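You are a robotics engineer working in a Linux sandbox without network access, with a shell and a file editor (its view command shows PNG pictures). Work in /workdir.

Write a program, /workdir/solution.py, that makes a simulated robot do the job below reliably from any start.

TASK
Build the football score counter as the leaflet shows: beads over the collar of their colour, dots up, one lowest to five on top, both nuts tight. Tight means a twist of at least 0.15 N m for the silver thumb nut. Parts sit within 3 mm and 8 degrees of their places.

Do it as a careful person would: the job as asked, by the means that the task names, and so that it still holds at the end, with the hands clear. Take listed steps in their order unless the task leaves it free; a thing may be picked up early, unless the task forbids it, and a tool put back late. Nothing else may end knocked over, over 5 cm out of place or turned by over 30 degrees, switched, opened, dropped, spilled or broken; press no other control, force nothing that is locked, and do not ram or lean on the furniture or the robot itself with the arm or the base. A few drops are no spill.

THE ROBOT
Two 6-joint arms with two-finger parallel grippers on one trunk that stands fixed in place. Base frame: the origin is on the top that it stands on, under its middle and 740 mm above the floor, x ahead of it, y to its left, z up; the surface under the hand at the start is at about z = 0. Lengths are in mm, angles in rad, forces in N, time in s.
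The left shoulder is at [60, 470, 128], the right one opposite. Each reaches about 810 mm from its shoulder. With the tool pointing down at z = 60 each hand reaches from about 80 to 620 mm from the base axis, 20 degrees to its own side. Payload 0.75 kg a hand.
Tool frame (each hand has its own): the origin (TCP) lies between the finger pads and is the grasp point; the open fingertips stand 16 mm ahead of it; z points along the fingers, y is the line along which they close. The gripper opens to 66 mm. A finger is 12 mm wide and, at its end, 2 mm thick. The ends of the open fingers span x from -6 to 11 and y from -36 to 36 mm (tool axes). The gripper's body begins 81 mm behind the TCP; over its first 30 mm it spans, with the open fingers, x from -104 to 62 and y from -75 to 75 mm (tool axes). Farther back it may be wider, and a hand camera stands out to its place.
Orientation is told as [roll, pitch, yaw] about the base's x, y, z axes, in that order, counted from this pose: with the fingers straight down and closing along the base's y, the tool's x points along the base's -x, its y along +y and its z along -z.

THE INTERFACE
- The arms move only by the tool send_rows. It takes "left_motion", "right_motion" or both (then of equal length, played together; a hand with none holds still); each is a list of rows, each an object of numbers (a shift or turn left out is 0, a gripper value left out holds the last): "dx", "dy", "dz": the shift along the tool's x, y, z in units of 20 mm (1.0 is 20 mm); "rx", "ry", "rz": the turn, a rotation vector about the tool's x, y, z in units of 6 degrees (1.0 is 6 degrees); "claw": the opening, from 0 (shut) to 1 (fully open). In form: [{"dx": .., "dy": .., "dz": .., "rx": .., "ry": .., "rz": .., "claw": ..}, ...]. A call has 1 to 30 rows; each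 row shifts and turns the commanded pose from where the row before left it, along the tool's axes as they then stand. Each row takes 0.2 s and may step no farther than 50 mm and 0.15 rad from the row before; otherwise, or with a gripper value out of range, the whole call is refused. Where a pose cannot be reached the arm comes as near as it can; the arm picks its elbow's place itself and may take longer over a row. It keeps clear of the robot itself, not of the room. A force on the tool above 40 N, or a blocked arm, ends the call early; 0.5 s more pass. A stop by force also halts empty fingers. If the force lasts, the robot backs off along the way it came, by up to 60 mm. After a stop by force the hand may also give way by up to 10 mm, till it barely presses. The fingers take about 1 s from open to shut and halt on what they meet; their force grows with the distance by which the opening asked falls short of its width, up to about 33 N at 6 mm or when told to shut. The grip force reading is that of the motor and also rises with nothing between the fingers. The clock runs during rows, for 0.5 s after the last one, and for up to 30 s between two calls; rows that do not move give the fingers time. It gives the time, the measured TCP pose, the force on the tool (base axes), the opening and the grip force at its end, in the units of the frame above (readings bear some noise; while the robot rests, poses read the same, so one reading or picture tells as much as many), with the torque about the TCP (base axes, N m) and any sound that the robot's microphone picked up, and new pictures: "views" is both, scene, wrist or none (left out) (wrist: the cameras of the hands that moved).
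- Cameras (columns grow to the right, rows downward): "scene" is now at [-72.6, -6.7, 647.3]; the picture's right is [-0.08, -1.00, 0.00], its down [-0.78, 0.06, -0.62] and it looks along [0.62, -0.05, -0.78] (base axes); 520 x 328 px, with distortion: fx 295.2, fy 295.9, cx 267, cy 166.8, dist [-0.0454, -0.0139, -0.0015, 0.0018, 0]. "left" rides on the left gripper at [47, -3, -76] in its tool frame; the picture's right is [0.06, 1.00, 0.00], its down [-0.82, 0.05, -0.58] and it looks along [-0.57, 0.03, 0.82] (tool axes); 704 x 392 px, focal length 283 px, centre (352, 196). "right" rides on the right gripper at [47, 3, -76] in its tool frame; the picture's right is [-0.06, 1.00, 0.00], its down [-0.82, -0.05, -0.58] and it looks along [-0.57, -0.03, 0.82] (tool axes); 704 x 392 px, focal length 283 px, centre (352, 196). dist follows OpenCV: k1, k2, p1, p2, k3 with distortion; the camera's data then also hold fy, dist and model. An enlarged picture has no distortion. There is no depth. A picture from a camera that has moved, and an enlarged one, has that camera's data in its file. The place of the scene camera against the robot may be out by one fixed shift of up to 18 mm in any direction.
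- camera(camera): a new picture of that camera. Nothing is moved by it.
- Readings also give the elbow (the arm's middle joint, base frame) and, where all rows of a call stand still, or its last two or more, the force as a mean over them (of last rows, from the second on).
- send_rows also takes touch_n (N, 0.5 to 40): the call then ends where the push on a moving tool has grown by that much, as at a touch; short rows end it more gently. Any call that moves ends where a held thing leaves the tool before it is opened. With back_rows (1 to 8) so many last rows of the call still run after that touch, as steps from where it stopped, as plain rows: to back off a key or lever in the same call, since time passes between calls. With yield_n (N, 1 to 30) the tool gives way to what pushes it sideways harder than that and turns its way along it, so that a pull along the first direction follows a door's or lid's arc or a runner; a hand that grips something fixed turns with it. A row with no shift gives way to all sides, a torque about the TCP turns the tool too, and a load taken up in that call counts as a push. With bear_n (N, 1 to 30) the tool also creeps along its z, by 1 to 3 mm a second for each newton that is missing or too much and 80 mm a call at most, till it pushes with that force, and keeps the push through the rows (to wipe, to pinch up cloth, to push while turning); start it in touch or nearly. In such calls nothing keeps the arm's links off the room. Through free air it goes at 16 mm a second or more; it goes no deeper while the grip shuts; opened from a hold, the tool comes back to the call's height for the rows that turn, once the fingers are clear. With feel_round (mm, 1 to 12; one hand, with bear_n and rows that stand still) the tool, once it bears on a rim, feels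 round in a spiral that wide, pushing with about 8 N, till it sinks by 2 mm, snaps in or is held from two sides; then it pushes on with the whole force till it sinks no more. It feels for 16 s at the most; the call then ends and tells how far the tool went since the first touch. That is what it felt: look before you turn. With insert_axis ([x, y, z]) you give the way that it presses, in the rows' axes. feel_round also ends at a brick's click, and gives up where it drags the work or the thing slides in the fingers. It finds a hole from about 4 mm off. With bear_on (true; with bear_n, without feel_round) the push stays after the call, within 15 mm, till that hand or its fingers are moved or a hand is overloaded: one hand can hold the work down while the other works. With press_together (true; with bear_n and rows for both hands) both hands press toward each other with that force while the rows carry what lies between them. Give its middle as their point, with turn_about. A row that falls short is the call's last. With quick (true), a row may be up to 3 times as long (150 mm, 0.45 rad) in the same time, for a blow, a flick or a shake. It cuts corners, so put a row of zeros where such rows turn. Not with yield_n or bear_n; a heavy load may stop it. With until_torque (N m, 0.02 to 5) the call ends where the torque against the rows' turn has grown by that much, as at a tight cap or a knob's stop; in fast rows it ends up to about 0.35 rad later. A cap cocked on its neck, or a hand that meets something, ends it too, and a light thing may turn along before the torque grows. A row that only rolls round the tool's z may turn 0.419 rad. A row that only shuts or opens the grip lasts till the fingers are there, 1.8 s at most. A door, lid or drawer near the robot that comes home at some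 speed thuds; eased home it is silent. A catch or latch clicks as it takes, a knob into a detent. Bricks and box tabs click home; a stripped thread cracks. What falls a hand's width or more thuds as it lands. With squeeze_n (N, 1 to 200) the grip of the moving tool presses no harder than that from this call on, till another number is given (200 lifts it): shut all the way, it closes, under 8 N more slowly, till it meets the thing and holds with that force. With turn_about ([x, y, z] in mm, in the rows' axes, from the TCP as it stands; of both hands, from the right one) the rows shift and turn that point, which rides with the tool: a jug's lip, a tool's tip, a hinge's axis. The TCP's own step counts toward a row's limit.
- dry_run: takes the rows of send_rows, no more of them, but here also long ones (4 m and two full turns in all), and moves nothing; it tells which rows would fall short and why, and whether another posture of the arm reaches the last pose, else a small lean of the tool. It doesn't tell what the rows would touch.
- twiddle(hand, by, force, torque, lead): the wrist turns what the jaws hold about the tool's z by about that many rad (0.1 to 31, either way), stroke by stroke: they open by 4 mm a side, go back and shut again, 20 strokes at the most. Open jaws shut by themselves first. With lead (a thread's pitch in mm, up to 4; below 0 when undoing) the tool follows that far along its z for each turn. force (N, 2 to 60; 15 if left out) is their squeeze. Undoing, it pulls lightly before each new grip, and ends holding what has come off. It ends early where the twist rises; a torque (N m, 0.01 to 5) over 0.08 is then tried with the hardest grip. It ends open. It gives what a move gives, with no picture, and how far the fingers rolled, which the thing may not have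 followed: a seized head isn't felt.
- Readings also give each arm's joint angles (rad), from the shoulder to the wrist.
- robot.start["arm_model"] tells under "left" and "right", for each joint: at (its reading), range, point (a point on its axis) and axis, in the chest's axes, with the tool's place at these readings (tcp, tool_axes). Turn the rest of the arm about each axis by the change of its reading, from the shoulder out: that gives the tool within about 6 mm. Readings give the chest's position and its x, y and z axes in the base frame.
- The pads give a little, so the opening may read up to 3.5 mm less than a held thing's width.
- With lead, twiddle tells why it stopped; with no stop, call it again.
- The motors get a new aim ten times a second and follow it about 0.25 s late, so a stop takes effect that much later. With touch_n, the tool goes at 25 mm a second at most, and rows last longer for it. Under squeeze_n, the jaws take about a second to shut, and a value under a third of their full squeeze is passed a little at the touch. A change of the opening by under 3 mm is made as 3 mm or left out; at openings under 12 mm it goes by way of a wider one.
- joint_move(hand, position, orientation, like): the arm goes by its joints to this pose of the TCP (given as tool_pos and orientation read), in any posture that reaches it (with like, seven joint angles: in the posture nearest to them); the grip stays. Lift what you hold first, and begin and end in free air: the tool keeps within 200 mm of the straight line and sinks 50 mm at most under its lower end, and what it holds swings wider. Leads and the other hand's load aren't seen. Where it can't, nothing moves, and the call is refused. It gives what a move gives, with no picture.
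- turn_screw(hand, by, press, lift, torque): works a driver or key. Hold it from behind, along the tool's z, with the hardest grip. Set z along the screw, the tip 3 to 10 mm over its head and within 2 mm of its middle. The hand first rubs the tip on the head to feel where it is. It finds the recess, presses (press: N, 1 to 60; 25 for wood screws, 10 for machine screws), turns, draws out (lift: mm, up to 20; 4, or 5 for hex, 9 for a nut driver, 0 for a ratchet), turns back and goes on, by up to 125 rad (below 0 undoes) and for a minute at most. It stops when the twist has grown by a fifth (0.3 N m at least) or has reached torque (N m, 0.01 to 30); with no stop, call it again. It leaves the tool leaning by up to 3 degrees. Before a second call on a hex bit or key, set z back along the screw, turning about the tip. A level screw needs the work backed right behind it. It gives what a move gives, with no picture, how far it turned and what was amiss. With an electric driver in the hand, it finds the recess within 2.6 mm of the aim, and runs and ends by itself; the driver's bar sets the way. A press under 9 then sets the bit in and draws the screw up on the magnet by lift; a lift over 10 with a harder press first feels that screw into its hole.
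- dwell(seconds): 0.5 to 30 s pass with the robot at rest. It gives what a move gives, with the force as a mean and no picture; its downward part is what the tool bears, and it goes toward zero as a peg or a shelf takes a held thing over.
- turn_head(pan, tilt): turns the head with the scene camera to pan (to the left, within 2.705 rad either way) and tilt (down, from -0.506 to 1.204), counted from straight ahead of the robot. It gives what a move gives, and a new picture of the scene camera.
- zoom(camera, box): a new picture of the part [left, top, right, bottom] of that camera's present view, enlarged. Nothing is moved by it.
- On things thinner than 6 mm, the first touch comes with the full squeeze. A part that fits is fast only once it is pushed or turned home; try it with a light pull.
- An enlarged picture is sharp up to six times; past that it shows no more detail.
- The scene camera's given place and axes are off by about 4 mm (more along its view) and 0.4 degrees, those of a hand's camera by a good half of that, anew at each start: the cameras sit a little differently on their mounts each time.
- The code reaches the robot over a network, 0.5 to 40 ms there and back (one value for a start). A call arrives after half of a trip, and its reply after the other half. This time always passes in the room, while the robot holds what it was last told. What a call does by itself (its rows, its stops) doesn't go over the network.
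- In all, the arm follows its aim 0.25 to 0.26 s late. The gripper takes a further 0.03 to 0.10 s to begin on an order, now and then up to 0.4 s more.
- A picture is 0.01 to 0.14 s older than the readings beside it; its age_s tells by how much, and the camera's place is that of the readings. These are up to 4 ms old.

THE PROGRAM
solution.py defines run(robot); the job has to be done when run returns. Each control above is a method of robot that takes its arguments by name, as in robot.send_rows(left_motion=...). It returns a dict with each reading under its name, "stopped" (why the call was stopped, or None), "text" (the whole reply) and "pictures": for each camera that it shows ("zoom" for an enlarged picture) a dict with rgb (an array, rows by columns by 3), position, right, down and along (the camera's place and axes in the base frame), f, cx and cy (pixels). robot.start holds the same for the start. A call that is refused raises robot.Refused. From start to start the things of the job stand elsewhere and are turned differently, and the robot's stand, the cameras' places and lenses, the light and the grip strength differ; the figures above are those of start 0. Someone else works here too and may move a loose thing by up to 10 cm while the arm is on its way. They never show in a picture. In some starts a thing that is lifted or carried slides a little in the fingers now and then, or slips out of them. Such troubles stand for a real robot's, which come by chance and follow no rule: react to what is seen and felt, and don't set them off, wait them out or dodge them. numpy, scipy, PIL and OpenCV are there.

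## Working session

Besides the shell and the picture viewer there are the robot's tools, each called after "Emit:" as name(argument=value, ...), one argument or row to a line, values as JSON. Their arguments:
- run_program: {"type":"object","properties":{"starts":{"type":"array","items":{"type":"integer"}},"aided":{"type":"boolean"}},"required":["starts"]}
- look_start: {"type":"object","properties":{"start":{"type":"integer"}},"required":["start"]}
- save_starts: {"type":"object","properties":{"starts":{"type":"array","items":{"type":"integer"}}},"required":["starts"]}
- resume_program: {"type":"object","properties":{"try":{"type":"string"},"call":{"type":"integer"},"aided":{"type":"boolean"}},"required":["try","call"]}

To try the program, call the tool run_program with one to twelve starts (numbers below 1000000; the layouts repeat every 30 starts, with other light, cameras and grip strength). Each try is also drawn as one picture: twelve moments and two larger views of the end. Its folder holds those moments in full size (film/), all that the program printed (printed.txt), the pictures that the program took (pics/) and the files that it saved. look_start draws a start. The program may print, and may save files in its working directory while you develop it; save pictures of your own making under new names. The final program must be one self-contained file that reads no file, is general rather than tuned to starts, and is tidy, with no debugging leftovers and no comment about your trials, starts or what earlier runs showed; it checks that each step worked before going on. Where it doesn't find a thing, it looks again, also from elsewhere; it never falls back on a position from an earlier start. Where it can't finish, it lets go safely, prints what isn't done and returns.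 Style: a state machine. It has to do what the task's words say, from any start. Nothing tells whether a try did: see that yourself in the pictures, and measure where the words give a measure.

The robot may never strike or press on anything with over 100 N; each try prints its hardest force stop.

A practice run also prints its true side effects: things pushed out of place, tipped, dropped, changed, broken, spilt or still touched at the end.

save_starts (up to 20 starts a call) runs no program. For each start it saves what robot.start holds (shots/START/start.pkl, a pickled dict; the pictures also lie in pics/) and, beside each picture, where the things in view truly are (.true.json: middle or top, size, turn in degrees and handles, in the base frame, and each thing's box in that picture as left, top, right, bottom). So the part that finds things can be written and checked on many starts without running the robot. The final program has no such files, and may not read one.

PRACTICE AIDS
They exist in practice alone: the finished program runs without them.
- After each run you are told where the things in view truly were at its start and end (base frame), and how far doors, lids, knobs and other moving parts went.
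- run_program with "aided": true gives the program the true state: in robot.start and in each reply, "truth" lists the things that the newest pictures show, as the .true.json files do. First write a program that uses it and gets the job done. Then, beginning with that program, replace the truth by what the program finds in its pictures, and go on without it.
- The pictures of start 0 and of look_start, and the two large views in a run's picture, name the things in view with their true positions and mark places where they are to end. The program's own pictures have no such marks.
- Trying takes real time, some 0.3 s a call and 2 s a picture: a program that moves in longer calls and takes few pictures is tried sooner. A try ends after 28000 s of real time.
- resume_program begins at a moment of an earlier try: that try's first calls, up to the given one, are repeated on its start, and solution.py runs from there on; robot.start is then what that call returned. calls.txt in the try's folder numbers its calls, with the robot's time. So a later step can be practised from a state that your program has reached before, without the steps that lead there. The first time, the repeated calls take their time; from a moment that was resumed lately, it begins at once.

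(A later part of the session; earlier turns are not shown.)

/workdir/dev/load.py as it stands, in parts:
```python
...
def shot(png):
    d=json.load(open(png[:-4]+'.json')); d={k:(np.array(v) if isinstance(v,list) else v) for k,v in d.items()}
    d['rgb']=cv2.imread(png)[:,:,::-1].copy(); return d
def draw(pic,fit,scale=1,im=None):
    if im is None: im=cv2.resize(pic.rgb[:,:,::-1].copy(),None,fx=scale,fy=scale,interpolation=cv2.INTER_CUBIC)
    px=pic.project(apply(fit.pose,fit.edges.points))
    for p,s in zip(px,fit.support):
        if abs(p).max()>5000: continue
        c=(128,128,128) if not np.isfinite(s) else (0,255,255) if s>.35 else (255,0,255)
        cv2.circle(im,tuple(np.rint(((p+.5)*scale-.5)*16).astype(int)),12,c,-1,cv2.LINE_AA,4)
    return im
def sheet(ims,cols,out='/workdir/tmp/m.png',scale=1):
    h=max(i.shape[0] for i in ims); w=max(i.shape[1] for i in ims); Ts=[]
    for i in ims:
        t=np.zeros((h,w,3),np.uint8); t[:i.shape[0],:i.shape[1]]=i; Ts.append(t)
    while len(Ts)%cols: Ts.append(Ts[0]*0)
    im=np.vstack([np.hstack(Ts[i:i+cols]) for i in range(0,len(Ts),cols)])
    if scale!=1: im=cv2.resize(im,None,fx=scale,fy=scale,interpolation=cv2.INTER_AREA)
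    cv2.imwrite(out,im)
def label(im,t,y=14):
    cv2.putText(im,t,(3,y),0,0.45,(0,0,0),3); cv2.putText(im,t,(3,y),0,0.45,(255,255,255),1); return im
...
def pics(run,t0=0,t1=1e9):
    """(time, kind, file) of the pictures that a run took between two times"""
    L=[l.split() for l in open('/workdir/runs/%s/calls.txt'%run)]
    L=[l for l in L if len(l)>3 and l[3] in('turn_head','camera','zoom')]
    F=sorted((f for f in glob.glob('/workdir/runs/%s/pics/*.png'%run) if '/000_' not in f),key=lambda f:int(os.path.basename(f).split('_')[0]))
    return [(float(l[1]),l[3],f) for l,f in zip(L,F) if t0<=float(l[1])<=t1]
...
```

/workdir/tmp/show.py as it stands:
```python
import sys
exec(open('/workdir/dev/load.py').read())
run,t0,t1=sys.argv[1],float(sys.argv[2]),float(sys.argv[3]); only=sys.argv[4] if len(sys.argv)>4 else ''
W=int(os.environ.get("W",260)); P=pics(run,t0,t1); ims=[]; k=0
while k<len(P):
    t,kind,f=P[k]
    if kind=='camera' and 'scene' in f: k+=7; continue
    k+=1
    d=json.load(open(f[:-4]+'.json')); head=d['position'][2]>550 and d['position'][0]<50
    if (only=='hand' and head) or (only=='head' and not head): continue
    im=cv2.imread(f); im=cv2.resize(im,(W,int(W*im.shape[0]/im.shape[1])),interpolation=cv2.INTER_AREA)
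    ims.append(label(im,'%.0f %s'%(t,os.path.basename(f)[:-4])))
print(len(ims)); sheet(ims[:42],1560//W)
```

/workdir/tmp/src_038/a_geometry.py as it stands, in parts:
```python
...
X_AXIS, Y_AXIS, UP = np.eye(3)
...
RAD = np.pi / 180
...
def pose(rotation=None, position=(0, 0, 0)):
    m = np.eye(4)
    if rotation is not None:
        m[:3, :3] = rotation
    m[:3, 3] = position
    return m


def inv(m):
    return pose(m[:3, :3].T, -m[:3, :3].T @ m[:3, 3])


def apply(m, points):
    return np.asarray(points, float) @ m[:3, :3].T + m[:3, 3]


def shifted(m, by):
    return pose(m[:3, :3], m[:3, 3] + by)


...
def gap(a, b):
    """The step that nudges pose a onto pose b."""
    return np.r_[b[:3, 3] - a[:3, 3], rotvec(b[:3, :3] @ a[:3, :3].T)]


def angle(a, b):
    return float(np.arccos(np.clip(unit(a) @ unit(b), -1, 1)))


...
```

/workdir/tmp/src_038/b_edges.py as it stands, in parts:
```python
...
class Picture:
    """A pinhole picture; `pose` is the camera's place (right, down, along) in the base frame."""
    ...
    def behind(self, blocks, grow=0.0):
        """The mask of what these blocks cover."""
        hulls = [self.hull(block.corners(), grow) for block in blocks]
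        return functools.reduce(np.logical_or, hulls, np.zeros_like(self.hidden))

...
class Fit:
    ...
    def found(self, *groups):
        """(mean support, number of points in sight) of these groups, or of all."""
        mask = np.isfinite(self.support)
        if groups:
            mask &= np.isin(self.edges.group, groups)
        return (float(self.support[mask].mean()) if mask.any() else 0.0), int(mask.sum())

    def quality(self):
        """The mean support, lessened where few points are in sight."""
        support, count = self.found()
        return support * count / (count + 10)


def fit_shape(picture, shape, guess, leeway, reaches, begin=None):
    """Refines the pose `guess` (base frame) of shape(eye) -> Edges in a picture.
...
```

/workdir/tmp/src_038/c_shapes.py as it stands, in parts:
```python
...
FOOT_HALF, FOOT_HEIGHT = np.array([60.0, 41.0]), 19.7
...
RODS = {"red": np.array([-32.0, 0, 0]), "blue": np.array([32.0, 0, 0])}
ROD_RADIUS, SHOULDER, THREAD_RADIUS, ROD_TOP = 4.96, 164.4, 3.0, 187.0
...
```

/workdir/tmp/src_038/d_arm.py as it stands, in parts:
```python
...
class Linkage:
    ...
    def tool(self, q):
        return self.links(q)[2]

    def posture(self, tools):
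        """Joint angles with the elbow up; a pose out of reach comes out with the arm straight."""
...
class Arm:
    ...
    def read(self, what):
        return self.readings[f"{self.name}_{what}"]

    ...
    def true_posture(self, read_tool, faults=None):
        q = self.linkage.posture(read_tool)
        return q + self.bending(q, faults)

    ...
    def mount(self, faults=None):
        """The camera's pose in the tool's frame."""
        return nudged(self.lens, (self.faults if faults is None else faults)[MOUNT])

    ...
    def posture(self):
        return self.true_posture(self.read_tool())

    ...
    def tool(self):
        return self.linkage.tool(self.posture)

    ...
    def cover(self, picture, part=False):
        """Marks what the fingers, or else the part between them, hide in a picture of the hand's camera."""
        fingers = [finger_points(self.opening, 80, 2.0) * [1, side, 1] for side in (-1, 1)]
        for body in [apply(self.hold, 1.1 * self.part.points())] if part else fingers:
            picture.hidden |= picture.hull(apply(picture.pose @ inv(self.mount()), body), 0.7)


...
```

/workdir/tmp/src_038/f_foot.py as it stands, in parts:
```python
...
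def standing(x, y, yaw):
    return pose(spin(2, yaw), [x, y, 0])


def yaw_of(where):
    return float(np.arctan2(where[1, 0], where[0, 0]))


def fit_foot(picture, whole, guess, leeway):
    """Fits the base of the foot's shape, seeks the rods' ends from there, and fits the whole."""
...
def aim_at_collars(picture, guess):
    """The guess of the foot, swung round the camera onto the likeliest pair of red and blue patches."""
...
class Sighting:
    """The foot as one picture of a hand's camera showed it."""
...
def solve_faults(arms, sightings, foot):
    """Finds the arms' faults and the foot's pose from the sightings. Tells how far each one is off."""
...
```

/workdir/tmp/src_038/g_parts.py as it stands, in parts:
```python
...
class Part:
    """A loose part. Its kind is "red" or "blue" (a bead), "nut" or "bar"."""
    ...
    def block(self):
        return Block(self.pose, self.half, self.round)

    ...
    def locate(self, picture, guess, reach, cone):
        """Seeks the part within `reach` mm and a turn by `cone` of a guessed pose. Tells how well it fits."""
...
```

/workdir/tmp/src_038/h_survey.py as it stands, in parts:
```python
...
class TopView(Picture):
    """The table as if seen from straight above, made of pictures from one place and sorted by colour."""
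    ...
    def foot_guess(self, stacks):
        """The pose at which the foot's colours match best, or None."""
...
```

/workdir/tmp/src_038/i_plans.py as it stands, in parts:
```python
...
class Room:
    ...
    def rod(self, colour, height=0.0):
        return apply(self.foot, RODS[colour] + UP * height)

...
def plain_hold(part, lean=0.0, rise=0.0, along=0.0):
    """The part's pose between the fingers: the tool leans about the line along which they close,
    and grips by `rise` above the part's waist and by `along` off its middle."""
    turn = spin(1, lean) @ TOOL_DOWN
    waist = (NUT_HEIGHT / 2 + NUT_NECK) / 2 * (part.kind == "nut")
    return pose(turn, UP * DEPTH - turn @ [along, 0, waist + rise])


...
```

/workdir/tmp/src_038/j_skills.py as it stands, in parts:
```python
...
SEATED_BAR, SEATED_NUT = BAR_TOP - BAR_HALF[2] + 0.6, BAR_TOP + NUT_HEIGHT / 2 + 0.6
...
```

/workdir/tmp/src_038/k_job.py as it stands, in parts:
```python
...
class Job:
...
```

```bash
cd /workdir && sed -n 215,262p src/i_plans.py | head -5; sed -n 1,150p src/i_plans.py | sed -n 66,135p; awk '$2>=530 && $2<=600' runs/038_start429/calls.txt | cut -c1-150 | head -70; cat runs/038_start429/printed.txt | head -30
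```

```text
    which must not take the other rod out of reach."""
    risks = {colour: overreach(room, room.foot @ pose(None, rod) @ pose(spin(2, -0.35)) @ pose(None, -rod))
             for colour, rod in RODS.items() if colour not in room.nuts}
    return [colour for colour, risk in risks.items() if risk <= max(0, min(risks.values()))]

    def open_to(self, view, kind, heaps):
        """The cells of a view in which a loose part of this kind can be told from what else is there.
        The corners of large things look much like nuts, so these count only with `heaps`."""
        fixed = self.uprights() + self.leaflet + self.mounts + [self.base()] * (kind not in RODS)
        free = view.table & view.seen & ~view.behind(fixed, 3)
        if kind == "nut" and not heaps:
            free &= depth_in(~large(opened((view.foreign | view.coloured) & free, 3), 5000)) > 6
        return free

    def rest(self, part, eye):
        """Slides a part along the line of sight, which tells little of distance, till it rests on something."""
        slides = np.arange(-45, 15, 0.5)[:, None] * unit(part.centre - eye)
        points = (apply(part.pose, part.points()) + slides[:, None]).reshape(-1, 3)
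        gaps = [Block(b.pose, b.half - [3, 3, 0]).distance(points) for b in self.boards + [self.base()]]
        touching = np.min(gaps + [points[:, 2]], 0).reshape(len(slides), -1).min(1) <= 0
        if touching.any():
            part.pose = shifted(part.pose, slides[touching.argmax()])


# ---------------------------------------------------------------- plans for the hands

HOVER, LIFT = 55.0, 45.0
SPARE = 14.0    # by so much the fingers open wider than a part
DEPTH = 9.0    # so far ahead of the TCP a part is held
UPRIGHT_REACH = 514.0    # so far from its shoulder a hand can stand upright over a rod
TRAILER_LENGTH = 92.0    # the foot follows a rod that is drawn along like a trailer of this length

Grasp = collections.namedtuple("Grasp", "cost arm hold tool")
Fitting = collections.namedtuple("Fitting", "cost colour tool lowest")
Shift = collections.namedtuple("Shift", "cost arm colour tool by")


def cheapest(plans):
    """The plan that costs least, or None if none can be done."""
    return min((plan for plan in plans if plan and np.isfinite(plan.cost)), key=lambda plan: plan.cost, default=None)


def plain_hold(part, lean=0.0, rise=0.0, along=0.0):
    """The part's pose between the fingers: the tool leans about the line along which they close,
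    and grips by `rise` above the part's waist and by `along` off its middle."""
    turn = spin(1, lean) @ TOOL_DOWN
    waist = (NUT_HEIGHT / 2 + NUT_NECK) / 2 * (part.kind == "nut")
    return pose(turn, UP * DEPTH - turn @ [along, 0, waist + rise])


def round_about(where, hold, count=24):
    """The tool's poses that have a held thing at `where`, turned about its own axis in so many steps."""
    spins = np.tile(np.eye(4), (count, 1, 1))
    spins[:, :3, :3] = spin(2, np.arange(count) * 2 * np.pi / count)
    return where @ spins @ inv(hold)


def moved(tools, by):
    tools = np.array(tools)
    tools[..., :3, 3] += by
    return tools


def backed(tools, by):
    return moved(tools, -by * tools[..., :3, 2])


def strain(arm, postures):
    """A cost of postures that grows near the joints' limits and near postures that have failed."""
    spare = np.minimum(postures - arm.linkage.limits[0], arm.linkage.limits[1] - postures)
    cost = (12 * (0.35 - spare).clip(0)).sum(-1) + 0.6 * np.abs(postures[..., 3]) + 0.5 * np.abs(postures[..., 5])
    return cost + sum(25 * (1 - np.linalg.norm(postures - q, axis=-1) / 0.6).clip(0) for q in arm.failed)


def grasp_costs(room, arm, tools, opening, lift=LIFT):
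441 530.9 s send_rows
442 530.9 s camera
443 530.9 s zoom
444 531.0 s zoom
445 531.0 s zoom
446 531.0 s zoom
447 531.0 s zoom
448 531.1 s zoom
449 531.3 s zoom
450 531.5 s zoom
451 531.6 s zoom
452 537.0 s send_rows
453 537.0 s zoom
454 539.0 s send_rows
455 539.0 s zoom
456 540.7 s send_rows
457 541.6 s send_rows
458 542.9 s send_rows
459 544.7 s send_rows
460 544.7 s zoom
461 547.2 s send_rows
462 552.1 s send_rows
463 552.1 s zoom
464 552.3 s camera
465 553.5 s send_rows
466 554.8 s send_rows
467 555.6 s joint_move
468 556.4 s joint_move
469 557.2 s joint_move
470 558.0 s joint_move
471 558.8 s joint_move
472 559.5 s joint_move
473 560.3 s joint_move
474 561.1 s joint_move
475 562.8 s send_rows
476 569.0 s send_rows
477 569.7 s joint_move
478 570.8 s send_rows
479 574.0 s send_rows
480 574.0 s zoom
481 574.9 s joint_move
482 575.7 s joint_move
483 576.5 s joint_move
484 577.3 s joint_move
485 578.0 s joint_move
486 580.0 s send_rows
487 586.3 s send_rows
488 587.0 s joint_move
489 588.2 s send_rows
490 591.3 s send_rows
491 591.3 s zoom
492 592.2 s joint_move
493 593.0 s joint_move
494 593.8 s joint_move
495 594.6 s joint_move
496 595.4 s joint_move
497 597.5 s send_rows
Not done (a thumb nut is not to be seen): a tight nut on the red rod.
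```

```bash
cd /workdir && W=390 python tmp/show.py 038_start429 520 600
```

```text
10
```

View /workdir/tmp/m.png

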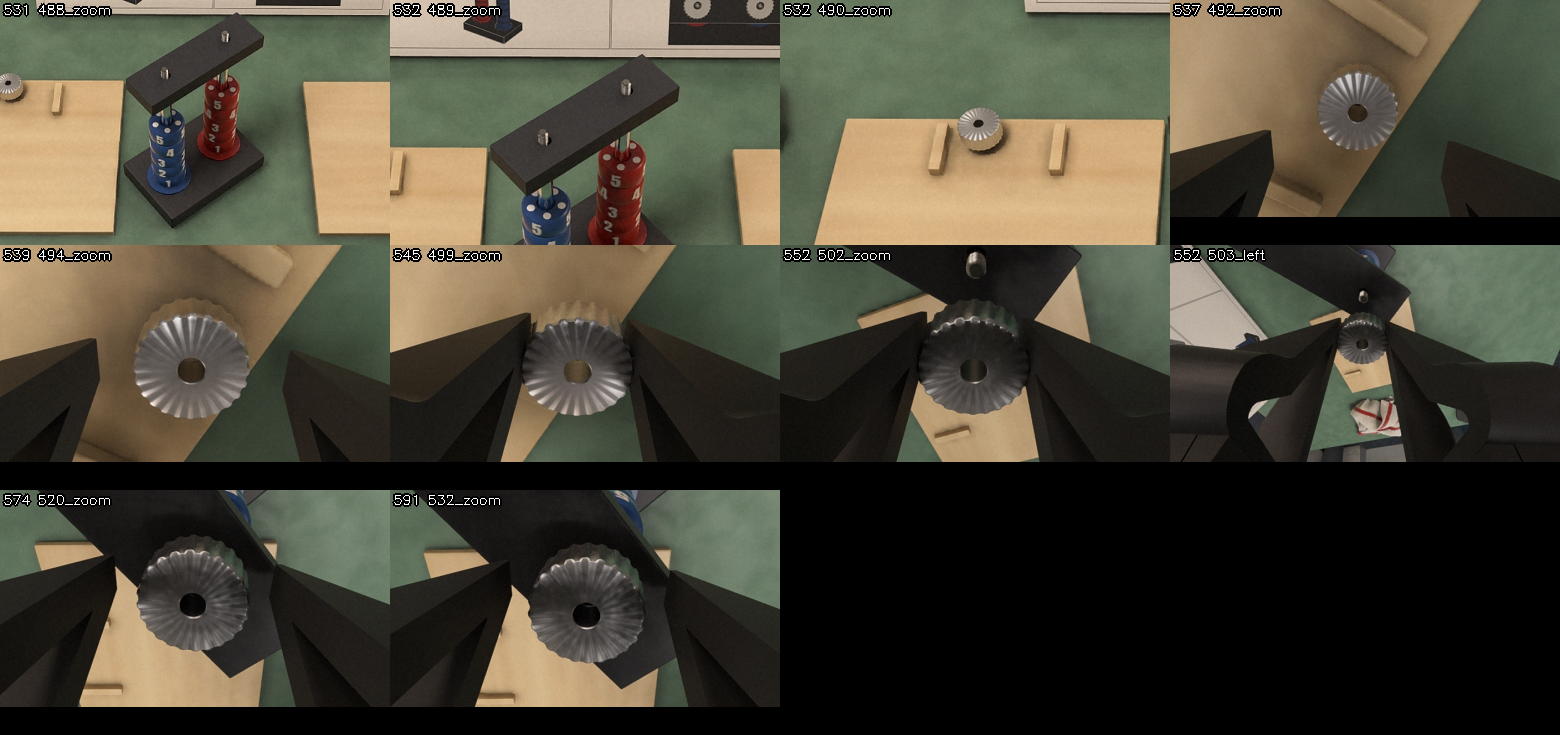

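View /workdir/runs/038_start429/pics/503_left.png

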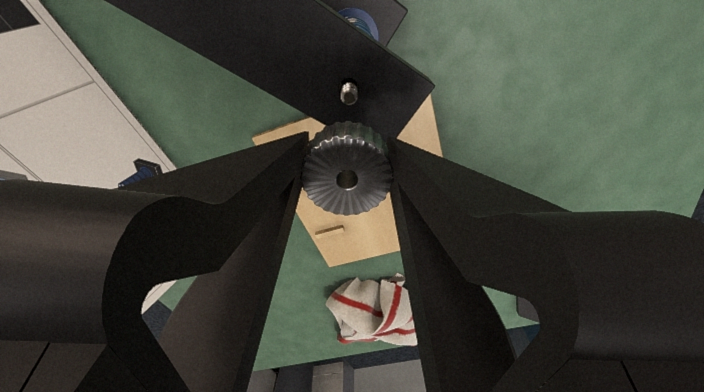

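```bash
cd /workdir && cat dev/calonly.py; cat dev/edge.py | head -60; ls shots | head -50 | tr '\n' ' '; ls runs/038_start429 | head; ls runs/038_start429/pics | head -30 | tr '\n' ' '
```

```text
import pickle
def run(robot):
    job = Job(robot)
    job.look_around(); job.calibrate()
    pickle.dump(dict(faults=[a.faults for a in job.arms], shift=job.head.shift, foot=job.room.foot, limits=[a.linkage.limits for a in job.arms]), open('cal.pkl', 'wb'))
import pickle
class _Proxy:
    def __init__(self, robot, start): self._r, self.start = robot, start
    def __getattr__(self, k): return getattr(self._r, k)
def run(robot):
    first = pickle.load(open('/workdir/shots/306/start.pkl', 'rb'))
    cal = pickle.load(open('/workdir/runs/035_start306/cal.pkl', 'rb'))
    job = Job(_Proxy(robot, first))
    job.arms[0].readings.update({k: v for k, v in robot.start.items() if k != 'pictures'})
    job.room.stacks = dict.fromkeys(RODS, 5)
    for a, f, l in zip(job.arms, cal['faults'], cal['limits']): a.faults = f; a.linkage.limits = l
    job.head.shift, job.room.foot, job.calibrated = cal['shift'], cal['foot'], True
    job.look_around = lambda: State.SURVEY
    job.run()
0 1 10 11 12 13 14 15 16 17 18 19 2 20 21 22 23 24 25 26 27 28 29 3 30 306 31 32 33 34 35 36 37 38 39 4 5 6 7 8 9 calls.txt
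film
film.png
pics
printed.txt
solution.py
000_left.json 000_left.png 000_right.json 000_right.png 000_scene.json 000_scene.png 006_scene.json 006_scene.png 007_scene.json 007_scene.png 008_zoom.json 008_zoom.png 009_zoom.json 009_zoom.png 010_zoom.json 010_zoom.png 011_zoom.json 011_zoom.png 012_zoom.json 012_zoom.png 013_zoom.json 013_zoom.png 014_zoom.json 014_zoom.png 015_scene.json 015_scene.png 016_zoom.json 016_zoom.png 017_zoom.json 017_zoom.png 
```

Emit:
save_starts(
  starts=[422,425,429],
)

```text
shots/422: start.pkl, pics/000_scene.true.json, pics/000_right.true.json, pics/000_left.true.json
shots/425: start.pkl, pics/000_scene.true.json, pics/000_right.true.json, pics/000_left.true.json
shots/429: start.pkl, pics/000_scene.true.json, pics/000_right.true.json, pics/000_left.true.json
```

```bash
cd /workdir && cat > dev/recal.py <<'EOF'
exec(open('/workdir/dev/load.py').read())
QUIET=[True]
def log(*a,**k):
    if not QUIET[0]: print(*a)
class Fake:
    class Refused(Exception): pass
def wrist(arm,f,opening):
    p=Picture(shot(f)); p.read_tool=p.pose@inv(arm.lens)
    p.tool=arm.linkage.tool(arm.true_posture(p.read_tool)); p.pose=p.tool@arm.mount()
    arm.readings[arm.name+'_opening']=opening; arm.cover(p); return p
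def side_of(f):
    return 'left' if 'left' in f else 'right' if 'right' in f else None
def recal(run):
    """arms, room, head shift as the run's calibration gave them"""
    start=pickle.load(open('/workdir/shots/0/start.pkl','rb'))
    n=run.split('start')[1]
    own=os.path.exists('/workdir/shots/%s/start.pkl'%n)
    if own: start=pickle.load(open('/workdir/shots/%s/start.pkl'%n,'rb'))
    r=Fake(); r.start=start
    job=Job(r); room=job.room
    if not own:
        for a in job.arms: pass
    P=pics(run,0,140)
    ps=[Picture(shot(p[2])) for p in P[1:8]]
    view=TopView(ps); guess=view.foot_guess(room.stacks)
    pic=Picture(shot(P[8][2])); fit=fit_foot(pic,room.foot_shape,guess,[12,12,15,.01,.01,.1])
    shift=np.array([0,0,-fit.pose[2,3]]); room.foot=first=standing(*fit.pose[:2,3],yaw_of(fit.pose))
    sight=[]; k=9
    while not side_of(P[k][2]): k+=1
    while side_of(P[k][2]):
        arm=job.arms[side_of(P[k][2])=='right']
        p=wrist(arm,P[k][2],66); g=aim_at_collars(p,room.foot)
        f=fit_foot(p,room.foot_shape,g,[20,20,20,.05,.05,.1])
        if f.quality()>.45:
            sight.append(Sighting(arm,p,f)); room.foot,off=solve_faults(job.arms,sight,room.foot)
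        k+=1
    pic=Picture(shot(P[k][2])); pic.pose=shifted(pic.pose,shift)
    fit=fit_foot(pic,room.foot_shape,first,[12,12,3,.01,.01,.1])
    shift=shift+apply(room.foot,FOOT_HEIGHT*UP)-apply(fit.pose,FOOT_HEIGHT*UP)
    job.head.shift=shift; job.off=off
    return job
def scene(job,f):
    p=Picture(shot(f)); p.pose=shifted(p.pose,job.head.shift); return p
EOF
cat > tmp/t27.py <<'EOF'
exec(open('/workdir/dev/recal.py').read())
run='038_start429'; job=recal(run); room=job.room
print('foot',room.foot[:2,3],yaw_of(room.foot)/RAD,'shift',job.head.shift,'off',job.off)
for a in job.arms: print(a.name,a.faults[:6]/RAD,a.faults[12:15])
print([ (t,k,os.path.basename(f)) for t,k,f in pics(run,500,553)])
pickle.dump((room.foot,job.head.shift,[a.faults for a in job.arms]),open('tmp/cal429.pkl','wb'))
EOF
python tmp/t27.py; cat shots/429/pics/000_scene.true.json | head -c 1500
```

```text
foot [344.84 -28.91] 95.02033643197638 shift [-11.21  -5.02  -0.31] off [1.08 0.96 0.69 0.92 2.11 0.97 0.64 0.65 0.66 0.96]
left [-0.37  0.48 -0.58  2.26  0.93 -2.45] [-1.29  0.84  3.29]
right [ 1.04 -0.1  -0.49 -1.25 -1.08  1.73] [-0.11  1.22  2.5 ]
[(501.8, 'camera', '456_left.png'), (503.7, 'camera', '458_left.png'), (509.5, 'camera', '463_left.png'), (514.1, 'camera', '466_left.png'), (514.2, 'camera', '467_left.png'), (530.9, 'camera', '481_scene.png'), (530.9, 'zoom', '482_zoom.png'), (531.0, 'zoom', '483_zoom.png'), (531.0, 'zoom', '484_zoom.png'), (531.0, 'zoom', '485_zoom.png'), (531.0, 'zoom', '486_zoom.png'), (531.1, 'zoom', '487_zoom.png'), (531.3, 'zoom', '488_zoom.png'), (531.5, 'zoom', '489_zoom.png'), (531.6, 'zoom', '490_zoom.png'), (537.0, 'zoom', '492_zoom.png'), (539.0, 'zoom', '494_zoom.png'), (544.7, 'zoom', '499_zoom.png'), (552.1, 'zoom', '502_zoom.png'), (552.3, 'camera',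 '503_left.png')]
{"time_s": 0.0, "things": [{"name": "score counter foot", "centre": [346.0, -32.0, 94.0], "size": [120.0, 82.0, 187.0], "yaw": 95.0, "tilt": 0, "foot_top_z": [0.0, 187.0], "box": [275, 123, 319, 181]}, {"name": "red number one bead", "centre": [315.0, 84.0, 17.0], "size": [32.0, 32.0, 18.0], "yaw": -50.0, "tilt": 0, "foot_top_z": [8.0, 26.0], "box": [249, 164, 260, 176]}, {"name": "red number two bead", "centre": [232.0, 289.0, 14.0], "size": [32.0, 32.0, 18.0], "yaw": 23.0, "tilt": 25, "foot_top_z": [-3.0, 32.0], "box": [170, 181, 182, 194]}, {"name": "red number three bead", "centre": [411.0, 257.0, 17.0], "size": [32.0, 32.0, 18.0], "yaw": 65.0, "tilt": 0, "foot_top_z": [8.0, 26.0], "box": [198, 132, 209, 143]}, {"name": "red number four bead", "centre": [377.0, 76.0, 17.0], "size": [32.0, 32.0, 18.0], "yaw": 29.0, "tilt": 0, "foot_top_z": [8.0, 26.0], "box": [255, 146, 266, 158]}, {"name": "red number five bead", "centre": [289.0, 183.0, 17.0], "size": [32.0, 32.0, 18.0], "yaw": 141.0, "tilt": 0, "foot_top_z": [8.0, 26.0], "box": [212, 168, 225, 180]}, {"name": "blue number one bead", "centre": [403.0, -236.0, 17.0], "size": [32.0, 32.0, 18.0], "yaw": -85.0, "tilt": 0, "foot_top_z": [8.0, 26.0], "box": [361, 150, 373, 162]}, {"name": "blue number two bead", "centre": [227.0, -203.0, 14.0], "size": [32.0, 32.0, 18.0], "yaw": 135.0, "tilt": 26, "foot_top_z": [-4.0, 32.0], "box": [353, 203, 366, 216]}, {"name": "blue number three bead", "centre": [271.0, -132.0, 17.0], "size
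```

```bash
cd /workdir && cat > tmp/t28.py <<'EOF'
exec(open('/workdir/dev/recal.py').read())
run='038_start429'; job=recal(run); room=job.room
D='runs/%s/pics/'%run
room.stacks=dict(red=5,blue=5); room.barred=False
view=TopView([scene(job,p[2]) for p in pics(run,530.9,531.2)[:7]])
g=view.foot_guess(room.stacks); pic=scene(job,D+'488_zoom.png')
fit=fit_foot(pic,room.foot_shape,g,[12,12,1.5,.01,.01,.1])
print('scene',fit.pose[:3,3],yaw_of(fit.pose)/RAD,[ (k,round(fit.found(k)[0],2)) for k in ('tip','rod','box','collar')])
ims=[draw(pic,fit)]
room.foot=standing(*apply(fit.pose,FOOT_HEIGHT*UP)[:2],yaw_of(fit.pose)); room.barred=True
print('rods',room.rod('red'),room.rod('blue'))
arm=job.arms[0]
for t,k,f in pics(run,500,515):
    print(t,f)
nut=Part('nut',None); arm.part=nut; arm.hold=plain_hold(nut)
z=wrist(arm,D+'502_zoom.png',27.5); q=nut.locate(z,z.tool@arm.hold,7,.45); arm.hold=inv(z.tool)@nut.pose; print('hold',q,arm.hold[:3,3])
p=wrist(arm,D+'503_left.png',27.5); arm.cover(p,part=True)
fit=fit_foot(p,room.foot_shape,room.foot,[4,4,1,.004,.004,.04])
tip=RODS['blue']+ROD_TOP*UP
print('eye',p.eye,'foot by',apply(fit.pose,tip)-apply(room.foot,tip),gap(room.foot,fit.pose),[(k,fit.found(k)) for k in ('tip','rod','box','collar')],fit.quality())
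f0=fit_shape(p,room.foot_shape,room.foot,[.01,.01,.01,1e-5,1e-5,1e-5],[3])
ims+=[draw(p,f0),draw(p,fit)]
sheet(ims,2)
EOF
python tmp/t28.py
```

```text
scene [309.84  -5.37  -0.4 ] 128.4268039690754 [('tip', 0.6), ('rod', 0.35), ('box', 0.91), ('collar', 0.91)]
rods [329.65 -30.56   0.  ] [289.88  19.58   0.  ]
501.8 /workdir/runs/038_start429/pics/456_left.png
503.7 /workdir/runs/038_start429/pics/458_left.png
509.5 /workdir/runs/038_start429/pics/463_left.png
514.1 /workdir/runs/038_start429/pics/466_left.png
514.2 /workdir/runs/038_start429/pics/467_left.png
hold 0.6758948397309305 [-0.09 -0.74 10.41]
eye [278.98  -8.78 292.54] foot by [ 0.6  -0.73  0.94] [ 0.04 -1.06  0.92 -0.    0.    0.01] [('tip', (0.7599004479441633, 42)), ('rod', (0.0, 0)), ('box', (0.8797257404659834, 8)), ('collar', (0.8174831409234001, 14))] 0.6810593068960855
```

View /workdir/tmp/m.png

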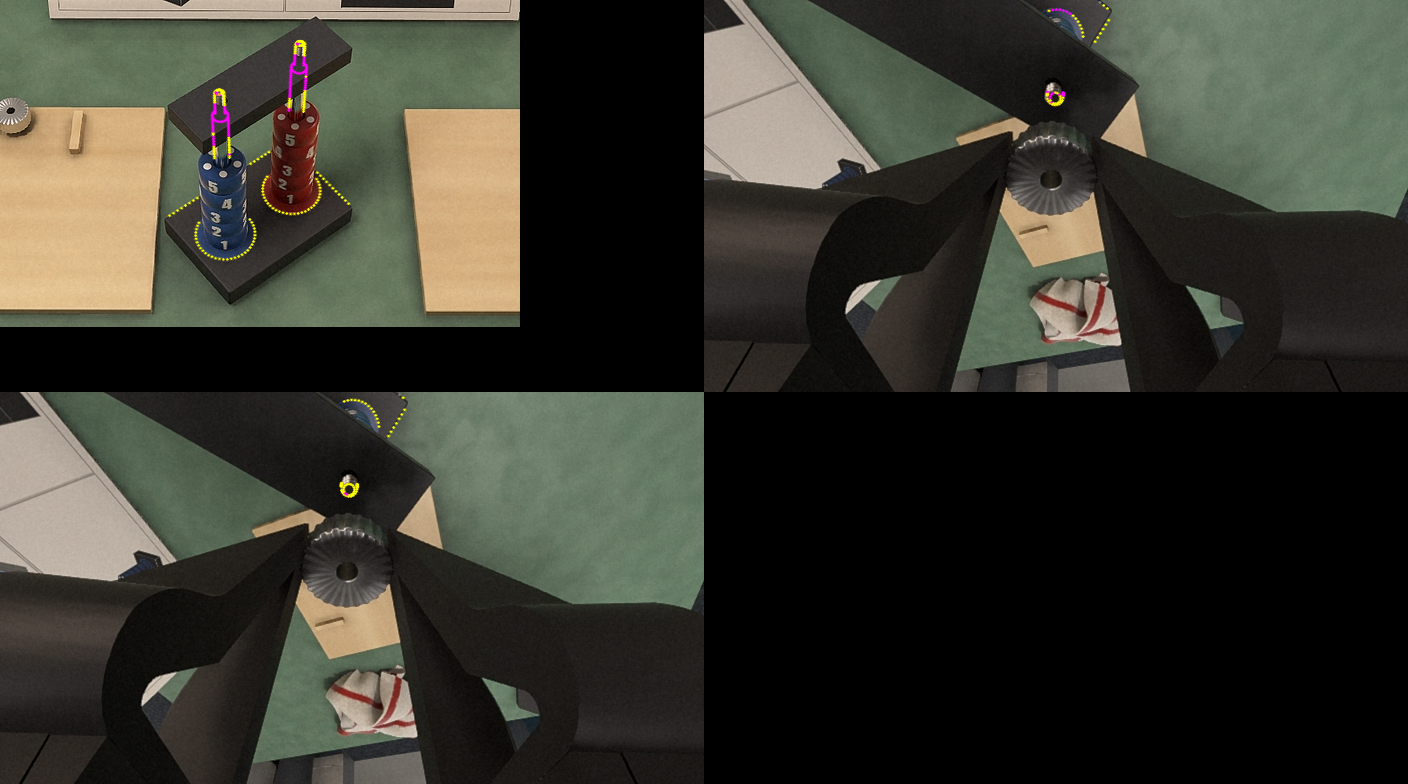

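```bash
cd /workdir && cat > tmp/t29.py <<'EOF'
exec(open('/workdir/dev/recal.py').read())
run='038_start429'; job=recal(run); room=job.room
D='runs/%s/pics/'%run
arm=job.arms[0]; ims=[]
for t,k,f in pics(run,570,660):
    if k!='zoom': continue
    z=wrist(arm,f,42); nut=Part('nut',None)
    q=nut.locate(z,z.tool@plain_hold(nut),6,.45)
    print(t,os.path.basename(f),'q %.2f'%q,'nut',nut.centre,'tilt %.1f'%(nut.tilt/RAD),'tool',z.tool[:3,3],'lean %.1f'%(angle(z.tool[:3,2],-UP)/RAD),'in tool',apply(inv(z.tool),nut.centre))
    foot=standing(309.84+.04,-5.37-1.06,128.43*RAD+.01)
    bar=Part('bar',foot@pose(None,SEATED_BAR*UP)); z.hidden|=z.behind([nut.block()],1); z._grain={}
    f0=fit_shape(z,bar_shape,bar.pose,[.01,.01,.01,1e-5,1e-5,1e-5],[3])
    f1=fit_shape(z,bar_shape,bar.pose,[8,8,.5,.01,.01,.2],[60,30,15,8,4,3])
    print('    bar q %.2f'%f1.quality(),f1.pose[:3,3],yaw_of(f1.pose)/RAD,'rod at',apply(f1.pose,RODS['blue']),'nut in bar',apply(inv(f1.pose),nut.centre))
    ims.append(draw(z,f1,im=draw(z,f0)))
sheet(ims[:4],2)
EOF
python tmp/t29.py
```

```text
574.0 520_zoom.png q 0.75 nut [290.65  20.25 190.36] tilt 3.8 tool [290.15  20.72 205.14] lean 0.5 in tool [ 0.39 -0.41 14.78]
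    bar q 0.33 [309.89  -4.84 172.28] 129.42744512766535 rod at [289.57  19.88 172.29] nut in bar [31.61 -1.1  18.07]
591.3 532_zoom.png q 0.75 nut [289.88  19.96 190.53] tilt 3.8 tool [289.11  20.81 202.58] lean 0.3 in tool [ 0.74 -0.79 12.06]
    bar q 0.37 [310.81  -5.69 172.29] 129.32028705385434 rod at [290.53  19.07 172.33] nut in bar [33.12 -0.1  18.2 ]
609.5 543_zoom.png q 0.74 nut [291.    20.13 190.46] tilt 3.8 tool [289.62  20.35 205.88] lean 0.3 in tool [ 0.02 -1.37 15.43]
    bar q 0.35 [310.97  -5.62 172.31] 129.55793756514893 rod at [290.59  19.05 172.35] nut in bar [32.6  -1.02 18.1 ]
625.4 553_zoom.png q 0.74 nut [290.28  20.36 190.64] tilt 3.9 tool [289.51  20.09 206.56] lean 0.2 in tool [-0.36 -0.71 15.92]
    bar q 0.35 [310.    -4.29 172.32] 129.61681109354302 rod at [289.6   20.36 172.34] nut in bar [31.57 -0.53 18.31]
641.3 562_zoom.png q 0.73 nut [290.58  19.34 190.5 ] tilt 3.6 tool [289.66  19.74 206.43] lean 0.5 in tool [ 0.22 -0.87 15.94]
    bar q 0.32 [310.08  -5.06 172.35] 129.3304206874111 rod at [289.8   19.69 172.36] nut in bar [31.24 -0.39 18.15]
658.5 572_zoom.png q 0.72 nut [290.    18.8  190.59] tilt 3.7 tool [289.4   19.35 205.25] lean 0.5 in tool [ 0.39 -0.61 14.66]
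    bar q 0.32 [309.79  -3.79 172.36] 129.05414076237983 rod at [289.63  21.06 172.34] nut in bar [30.    1.12 18.25]
```

View /workdir/tmp/m.png

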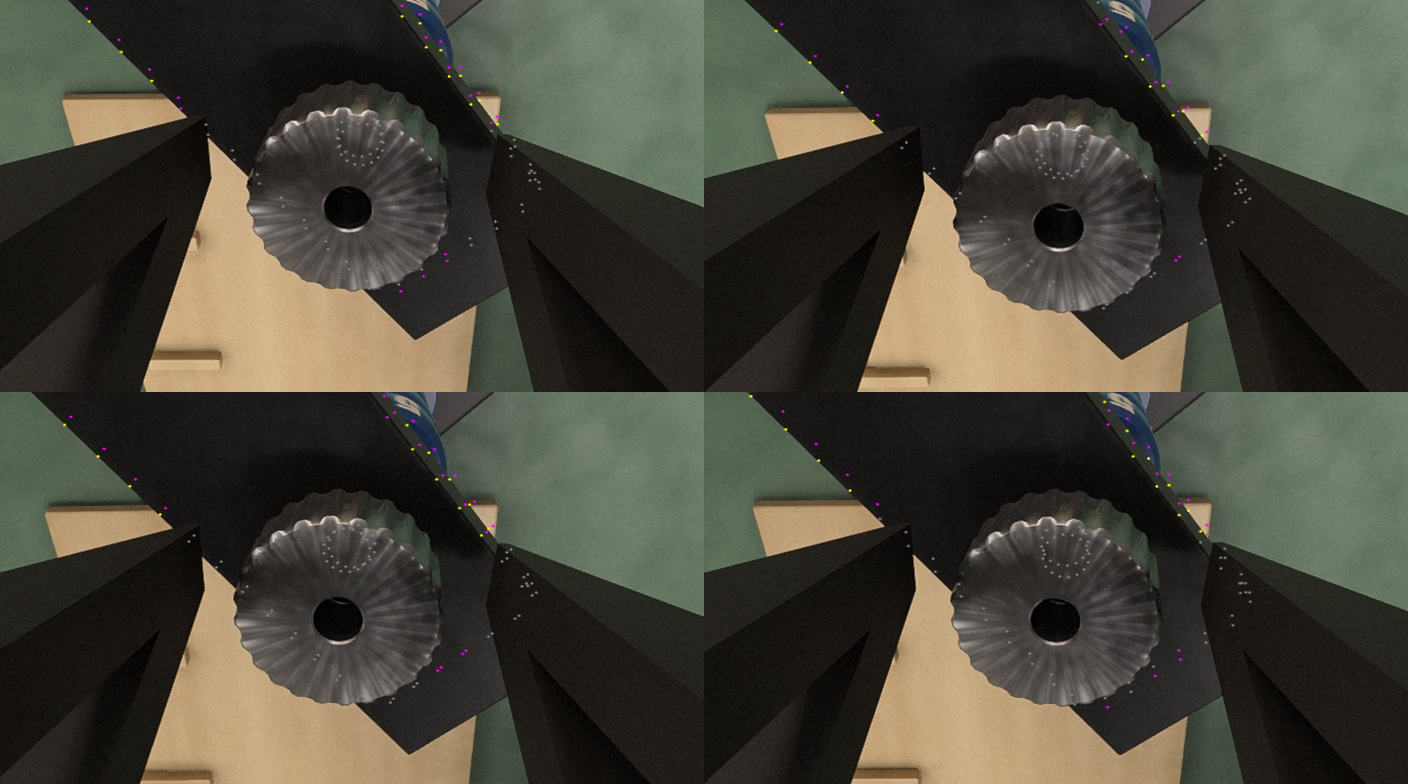

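```bash
cd /workdir && cat > tmp/t29.py <<'EOF'
exec(open('/workdir/dev/recal.py').read())
run='038_start429'; job=recal(run); room=job.room
arm=job.arms[0]; ims=[]
for t,k,f in pics(run,570,1300):
    if k!='zoom': continue
    d=json.load(open(f[:-4]+'.json'))
    if d['position'][2]>400 or d['position'][2]<230: continue
    z=wrist(arm,f,42); nut=Part('nut',None)
    q=nut.locate(z,z.tool@plain_hold(nut),6,.45)
    print(t,os.path.basename(f),'q %.2f'%q,'nut',nut.centre,'axis',nut.pose[:2,2]/RAD,'tool',z.tool[:3,3],'lean %.1f'%(angle(z.tool[:3,2],-UP)/RAD),'J6 %.2f'%arm.linkage.posture(z.tool)[5],'in tool',apply(inv(z.tool),nut.centre))
    ims.append(label(cv2.resize(z.rgb[:,:,::-1].copy(),(312,174),interpolation=cv2.INTER_AREA),'%.0f'%t))
sheet(ims[:40],5)
EOF
python tmp/t29.py
```

```text
574.0 520_zoom.png q 0.75 nut [290.65  20.25 190.36] axis [ 3.38 -1.81] tool [290.15  20.72 205.14] lean 0.5 J6 -2.59 in tool [ 0.39 -0.41 14.78]
591.3 532_zoom.png q 0.75 nut [289.88  19.96 190.53] axis [ 2.6  -2.77] tool [289.11  20.81 202.58] lean 0.3 J6 -2.59 in tool [ 0.74 -0.79 12.06]
609.5 543_zoom.png q 0.74 nut [291.    20.13 190.46] axis [ 3.18 -1.99] tool [289.62  20.35 205.88] lean 0.3 J6 -2.59 in tool [ 0.02 -1.37 15.43]
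625.4 553_zoom.png q 0.74 nut [290.28  20.36 190.64] axis [ 3.53 -1.64] tool [289.51  20.09 206.56] lean 0.2 J6 -2.60 in tool [-0.36 -0.71 15.92]
641.3 562_zoom.png q 0.73 nut [290.58  19.34 190.5 ] axis [ 2.59 -2.47] tool [289.66  19.74 206.43] lean 0.5 J6 -2.59 in tool [ 0.22 -0.87 15.94]
658.5 572_zoom.png q 0.72 nut [290.    18.8  190.59] axis [ 3.19 -1.96] tool [289.4   19.35 205.25] lean 0.5 J6 -2.59 in tool [ 0.39 -0.61 14.66]
669.9 583_zoom.png q 0.75 nut [279.53  14.2  190.75] axis [-0.93 -2.41] tool [279.98  15.53 200.84] lean 1.2 J6 -1.60 in tool [ 0.8  -0.98 10.11]
670.0 584_zoom.png q 0.73 nut [279.58  14.19 190.83] axis [-0.84 -2.41] tool [280.03  15.52 200.94] lean 1.2 J6 -1.60 in tool [ 0.8  -0.98 10.13]
699.2 616_zoom.png q 0.76 nut [280.23  14.46 190.84] axis [-0.23 -2.5 ] tool [277.91  15.64 205.06] lean 1.1 J6 -2.59 in tool [ 0.72 -2.26 14.26]
715.0 625_zoom.png q 0.75 nut [281.32  14.85 190.79] axis [-0.39 -2.67] tool [279.96  15.26 205.92] lean 0.4 J6 -2.59 in tool [ 0.16 -1.37 15.13]
730.7 635_zoom.png q 0.75 nut [281.72  15.29 190.89] axis [-0.39 -2.66] tool [281.72  16.37 204.92] lean 0.3 J6 -2.59 in tool [ 1.11 -0.03 14.02]
744.1 641_zoom.png q 0.77 nut [282.29  15.74 190.67] axis [ 0.07 -2.88] tool [280.04  16.57 204.09] lean 0.1 J6 -2.59 in tool [ 0.64 -2.3  13.42]
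754.2 650_zoom.png q 0.74 nut [275.78  13.69 190.42] axis [0.18 0.41] tool [276.38  14.72 204.74] lean 0.4 J6 -1.22 in tool [ 0.59 -0.94 14.32]
781.3 679_zoom.png q 0.74 nut [274.38  15.32 190.16] axis [0.26 0.12] tool [273.88  15.24 205.43] lean 1.0 J6 -2.59 in tool [-0.4  -0.49 15.26]
795.5 688_zoom.png q 0.69 nut [273.91  16.46 190.25] axis [-0.07  0.24] tool [274.64  15.82 205.63] lean 0.4 J6 1.60 in tool [-0.49 -0.95 15.37]
825.9 722_zoom.png q 0.04 nut [263.22  18.51 193.13] axis [ 0.08 12.74] tool [269.1   18.48 203.89] lean 0.7 J6 1.61 in tool [-5.41 -2.43 10.72]
826.1 723_zoom.png q 0.06 nut [266.38  13.91 192.  ] axis [5.87 5.23] tool [269.24  18.48 203.9 ] lean 0.7 J6 1.61 in tool [-4.42  2.95 11.93]
945.8 806_zoom.png q 0.57 nut [269.96  51.84 252.77] axis [ 0.16 -0.3 ] tool [268.14  51.56 264.07] lean 0.3 J6 -1.70 in tool [-1.71 -0.76 11.3 ]
965.7 821_zoom.png q 0.73 nut [283.17  28.96 195.28] axis [0.4  0.25] tool [283.26  29.3  206.26] lean 0.5 J6 -2.59 in tool [ 0.28  0.13 10.98]
980.9 828_zoom.png q 0.75 nut [283.13  28.79 194.6 ] axis [0.55 0.29] tool [282.21  28.75 208.41] lean 0.6 J6 -2.59 in tool [-0.23 -0.83 13.81]
995.7 834_zoom.png q 0.75 nut [283.48  28.92 193.78] axis [0.5  0.19] tool [282.25  29.02 209.32] lean 0.7 J6 -2.59 in tool [-0.16 -1.13 15.55]
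1014.6 843_zoom.png q 0.74 nut [282.87  29.22 193.03] axis [0.5  0.28] tool [281.74  29.83 208.54] lean 0.2 J6 -2.60 in tool [ 0.45 -1.14 15.51]
1030.8 853_zoom.png q 0.73 nut [282.79  28.92 192.19] axis [0.52 0.25] tool [282.68  29.21 206.69] lean 0.4 J6 -2.59 in tool [ 0.19 -0.06 14.51]
1046.2 859_zoom.png q 0.76 nut [282.19  29.39 191.42] axis [0.4  0.28] tool [281.64  30.42 207.29] lean 0.4 J6 -2.59 in tool [ 0.89 -0.59 15.88]
1063.6 868_zoom.png q 0.77 nut [282.25  29.39 190.45] axis [0.48 0.28] tool [282.29  29.38 206.91] lean 0.5 J6 -2.59 in tool [-0.13  0.12 16.46]
1076.6 877_zoom.png q 0.66 nut [280.85  29.79 189.93] axis [0.06 0.17] tool [281.21  31.01 201.82] lean 0.4 J6 0.08 in tool [-1.07 -0.84 11.89]
1104.8 905_zoom.png q 0.00 nut [178.77 151.94 222.09] axis [11.66 19.39] tool [183.75 161.33 231.78] lean 23.3 J6 -0.65 in tool [ 1.06 -5.86 13.09]
1107.2 906_zoom.png q 0.00 nut [178.43 152.15 221.87] axis [11.68 19.38] tool [183.43 161.54 231.56] lean 23.3 J6 -0.65 in tool [ 1.07 -5.86 13.1 ]
1112.2 909_zoom.png q 0.00 nut [303.7  337.17 225.82] axis [-3.58  3.54] tool [300.36 342.51 235.25] lean 5.0 J6 0.03 in tool [-4.66 -2.89  9.93]
1125.6 917_zoom.png q 0.00 nut [225.69 -56.4  120.96] axis [-3.98 -5.55] tool [223.01 -62.53 130.36] lean 6.8 J6 -1.71 in tool [-4.    3.86 10.11]
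1128.2 918_zoom.png q 0.00 nut [225.27 -56.67 120.74] axis [-3.91 -5.5 ] tool [222.6  -62.79 130.15] lean 6.8 J6 -1.71 in tool [-4.    3.86 10.11]
1160.8 943_zoom.png q 0.00 nut [178.96 150.79 222.13] axis [11.62 19.49] tool [183.93 160.2  231.8 ] lean 23.3 J6 -0.65 in tool [ 1.07 -5.86 13.1 ]
1162.7 944_zoom.png q 0.00 nut [178.62 151.01 222.  ] axis [11.65 19.48] tool [183.6  160.42 231.68] lean 23.3 J6 -0.65 in tool [ 1.07 -5.86 13.1 ]
1164.8 945_zoom.png q 0.00 nut [178.36 151.2  221.99] axis [11.67 19.47] tool [183.35 160.61 231.67] lean 23.3 J6 -0.65 in tool [ 1.08 -5.86 13.1 ]
1169.4 948_zoom.png q 0.00 nut [304.   337.11 226.22] axis [-3.45  3.32] tool [300.66 342.4  235.66] lean 4.8 J6 0.03 in tool [-4.67 -2.85  9.92]
1171.5 949_zoom.png q 0.00 nut [303.79 337.35 226.2 ] axis [-3.43  3.31] tool [300.45 342.64 235.64] lean 4.8 J6 0.03 in tool [-4.67 -2.85  9.92]
1174.1 950_zoom.png q 0.00 nut [303.52 337.63 226.09] axis [-3.43  3.27] tool [300.16 342.91 235.53] lean 4.7 J6 0.03 in tool [-4.68 -2.84  9.91]
1176.5 951_zoom.png q 0.00 nut [303.42 337.86 226.18] axis [-3.43  3.26] tool [300.06 343.13 235.63] lean 4.7 J6 0.03 in tool [-4.68 -2.84  9.91]
1178.9 952_zoom.png q 0.00 nut [303.25 337.98 226.29] axis [-3.44  3.26] tool [299.88 343.25 235.73] lean 4.7 J6 0.03 in tool [-4.68 -2.83  9.91]
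1181.1 953_zoom.png q 0.18 nut [297.14 345.65 226.36] axis [-13.6    3.78] tool [299.8  343.45 235.74] lean 4.7 J6 0.03 in tool [4.11 0.87 9.06]
1183.2 954_zoom.png q 0.13 nut [296.86 336.63 219.05] axis [-33.16  -5.72] tool [299.62 343.66 235.96] lean 4.8 J6 0.03 in tool [ 0.48 -7.14 17.08]
1196.1 963_zoom.png q 0.00 nut [226.14 -55.64 122.01] axis [-4.12 -5.66] tool [223.45 -61.79 131.39] lean 7.0 J6 -1.70 in tool [-4.    3.86 10.11]
1198.3 964_zoom.png q 0.00 nut [225.73 -55.9  121.79] axis [-4.05 -5.62] tool [223.04 -62.05 131.18] lean 6.9 J6 -1.70 in tool [-4.    3.86 10.11]
1200.6 965_zoom.png q 0.00 nut [225.5  -56.2  121.51] axis [-4.01 -5.57] tool [222.81 -62.33 130.9 ] lean 6.9 J6 -1.70 in tool [-4.    3.86 10.11]
1217.0 983_zoom.png q 0.00 nut [181.09 151.45 222.4 ] axis [11.63 19.55] tool [186.08 160.87 232.08] lean 23.4 J6 -0.65 in tool [ 1.08 -5.86 13.11]
1221.6 986_zoom.png q 0.00 nut [305.26 338.64 226.64] axis [-3.68  3.56] tool [301.91 344.   236.05] lean 5.1 J6 0.04 in tool [-4.66 -2.89  9.93]
1229.3 990_zoom.png q 0.00 nut [314.57  15.47 182.66] axis [-1.39 -6.54] tool [317.21   9.15 193.14] lean 6.7 J6 -1.94 in tool [-2.15  5.45 11.07]
1236.9 995_zoom.png q 0.00 nut [225.93 -55.24 121.96] axis [-3.83 -5.69] tool [223.35 -61.43 131.37] lean 6.9 J6 -1.71 in tool [-3.96  3.92 10.13]
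1239.2 996_zoom.png q 0.00 nut [225.51 -55.6  121.72] axis [-3.78 -5.63] tool [222.93 -61.79 131.14] lean 6.8 J6 -1.71 in tool [-3.96  3.91 10.13]
1241.7 997_zoom.png q 0.00 nut [225.21 -55.8  121.6 ] axis [-3.73 -5.59] tool [222.64 -61.97 131.02] lean 6.7 J6 -1.71 in tool [-3.96  3.91 10.13]
1272.6 1022_zoom.png q 0.00 nut [179.69 150.35 223.25] axis [11.84 19.55] tool [184.79 159.75 232.94] lean 23.5 J6 -0.65 in tool [ 1.15 -5.84 13.14]
1277.0 1025_zoom.png q 0.00 nut [303.33 338.98 226.37] axis [-3.76  3.47] tool [299.91 344.28 235.77] lean 5.1 J6 0.03 in tool [-4.68 -2.84  9.91]
1279.3 1026_zoom.png q 0.00 nut [302.96 339.36 226.1 ] axis [-3.7   3.43] tool [299.54 344.65 235.51] lean 5.1 J6 0.03 in tool [-4.68 -2.83  9.91]
1281.7 1027_zoom.png q 0.00 nut [302.91 339.57 226.17] axis [-3.67  3.42] tool [299.5  344.85 235.59] lean 5.0 J6 0.03 in tool [-4.68 -2.83  9.91]
1284.1 1028_zoom.png q 0.00 nut [302.59 339.91 226.04] axis [-3.65  3.4 ] tool [299.18 345.19 235.46] lean 5.0 J6 0.03 in tool [-4.68 -2.83  9.91]
1286.3 1029_zoom.png q 0.11 nut [296.12 338.58 218.21] axis [-31.85  -9.04] tool [298.97 345.32 235.45] lean 5.0 J6 0.03 in tool [ 0.79 -6.9  17.39]
1288.4 1030_zoom.png q 0.15 nut [300.67 345.59 222.81] axis [-6.75 13.74] tool [298.76 345.45 235.23] lean 5.0 J6 0.03 in tool [-0.58  1.3  12.49]
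1296.2 1034_zoom.png q 0.00 nut [313.39  14.16 182.59] axis [-1.52 -6.43] tool [315.92   7.82 193.05] lean 6.6 J6 -1.94 in tool [-2.21  5.41 11.03]
```

```bash
cd /workdir && cp solution.py tmp/solution_keep.py && cat > solution.py <<'EOF'
import numpy as np
def show(robot, tag, r=None):
    p = robot.camera(camera="scene")
    print(tag, round(p["time_s"],1), np.round(p["left_tool_pos"],1), np.round(p["left_orientation"],3), 'F', p["left_wrist_force"], 'J', p["left_joint angles"])
    for t in p["truth"]["things"] if isinstance(p["truth"], dict) else p["truth"]:
        if "foot" in t["name"] or "nut" in t["name"] or "bar" in t["name"]:
            print("   ", t["name"], t["centre"], t["yaw"], t["tilt"])
    robot.camera(camera="left")
def run(robot):
    show(robot, "start")
    robot.send_rows(left_motion=[{"dz": 0.05}] * 7)
    show(robot, "down")
    for k in range(3):
        robot.send_rows(left_motion=[{"rz": 1.6}] * 8)
        show(robot, "roll")
EOF
```

```text
(no output)
```

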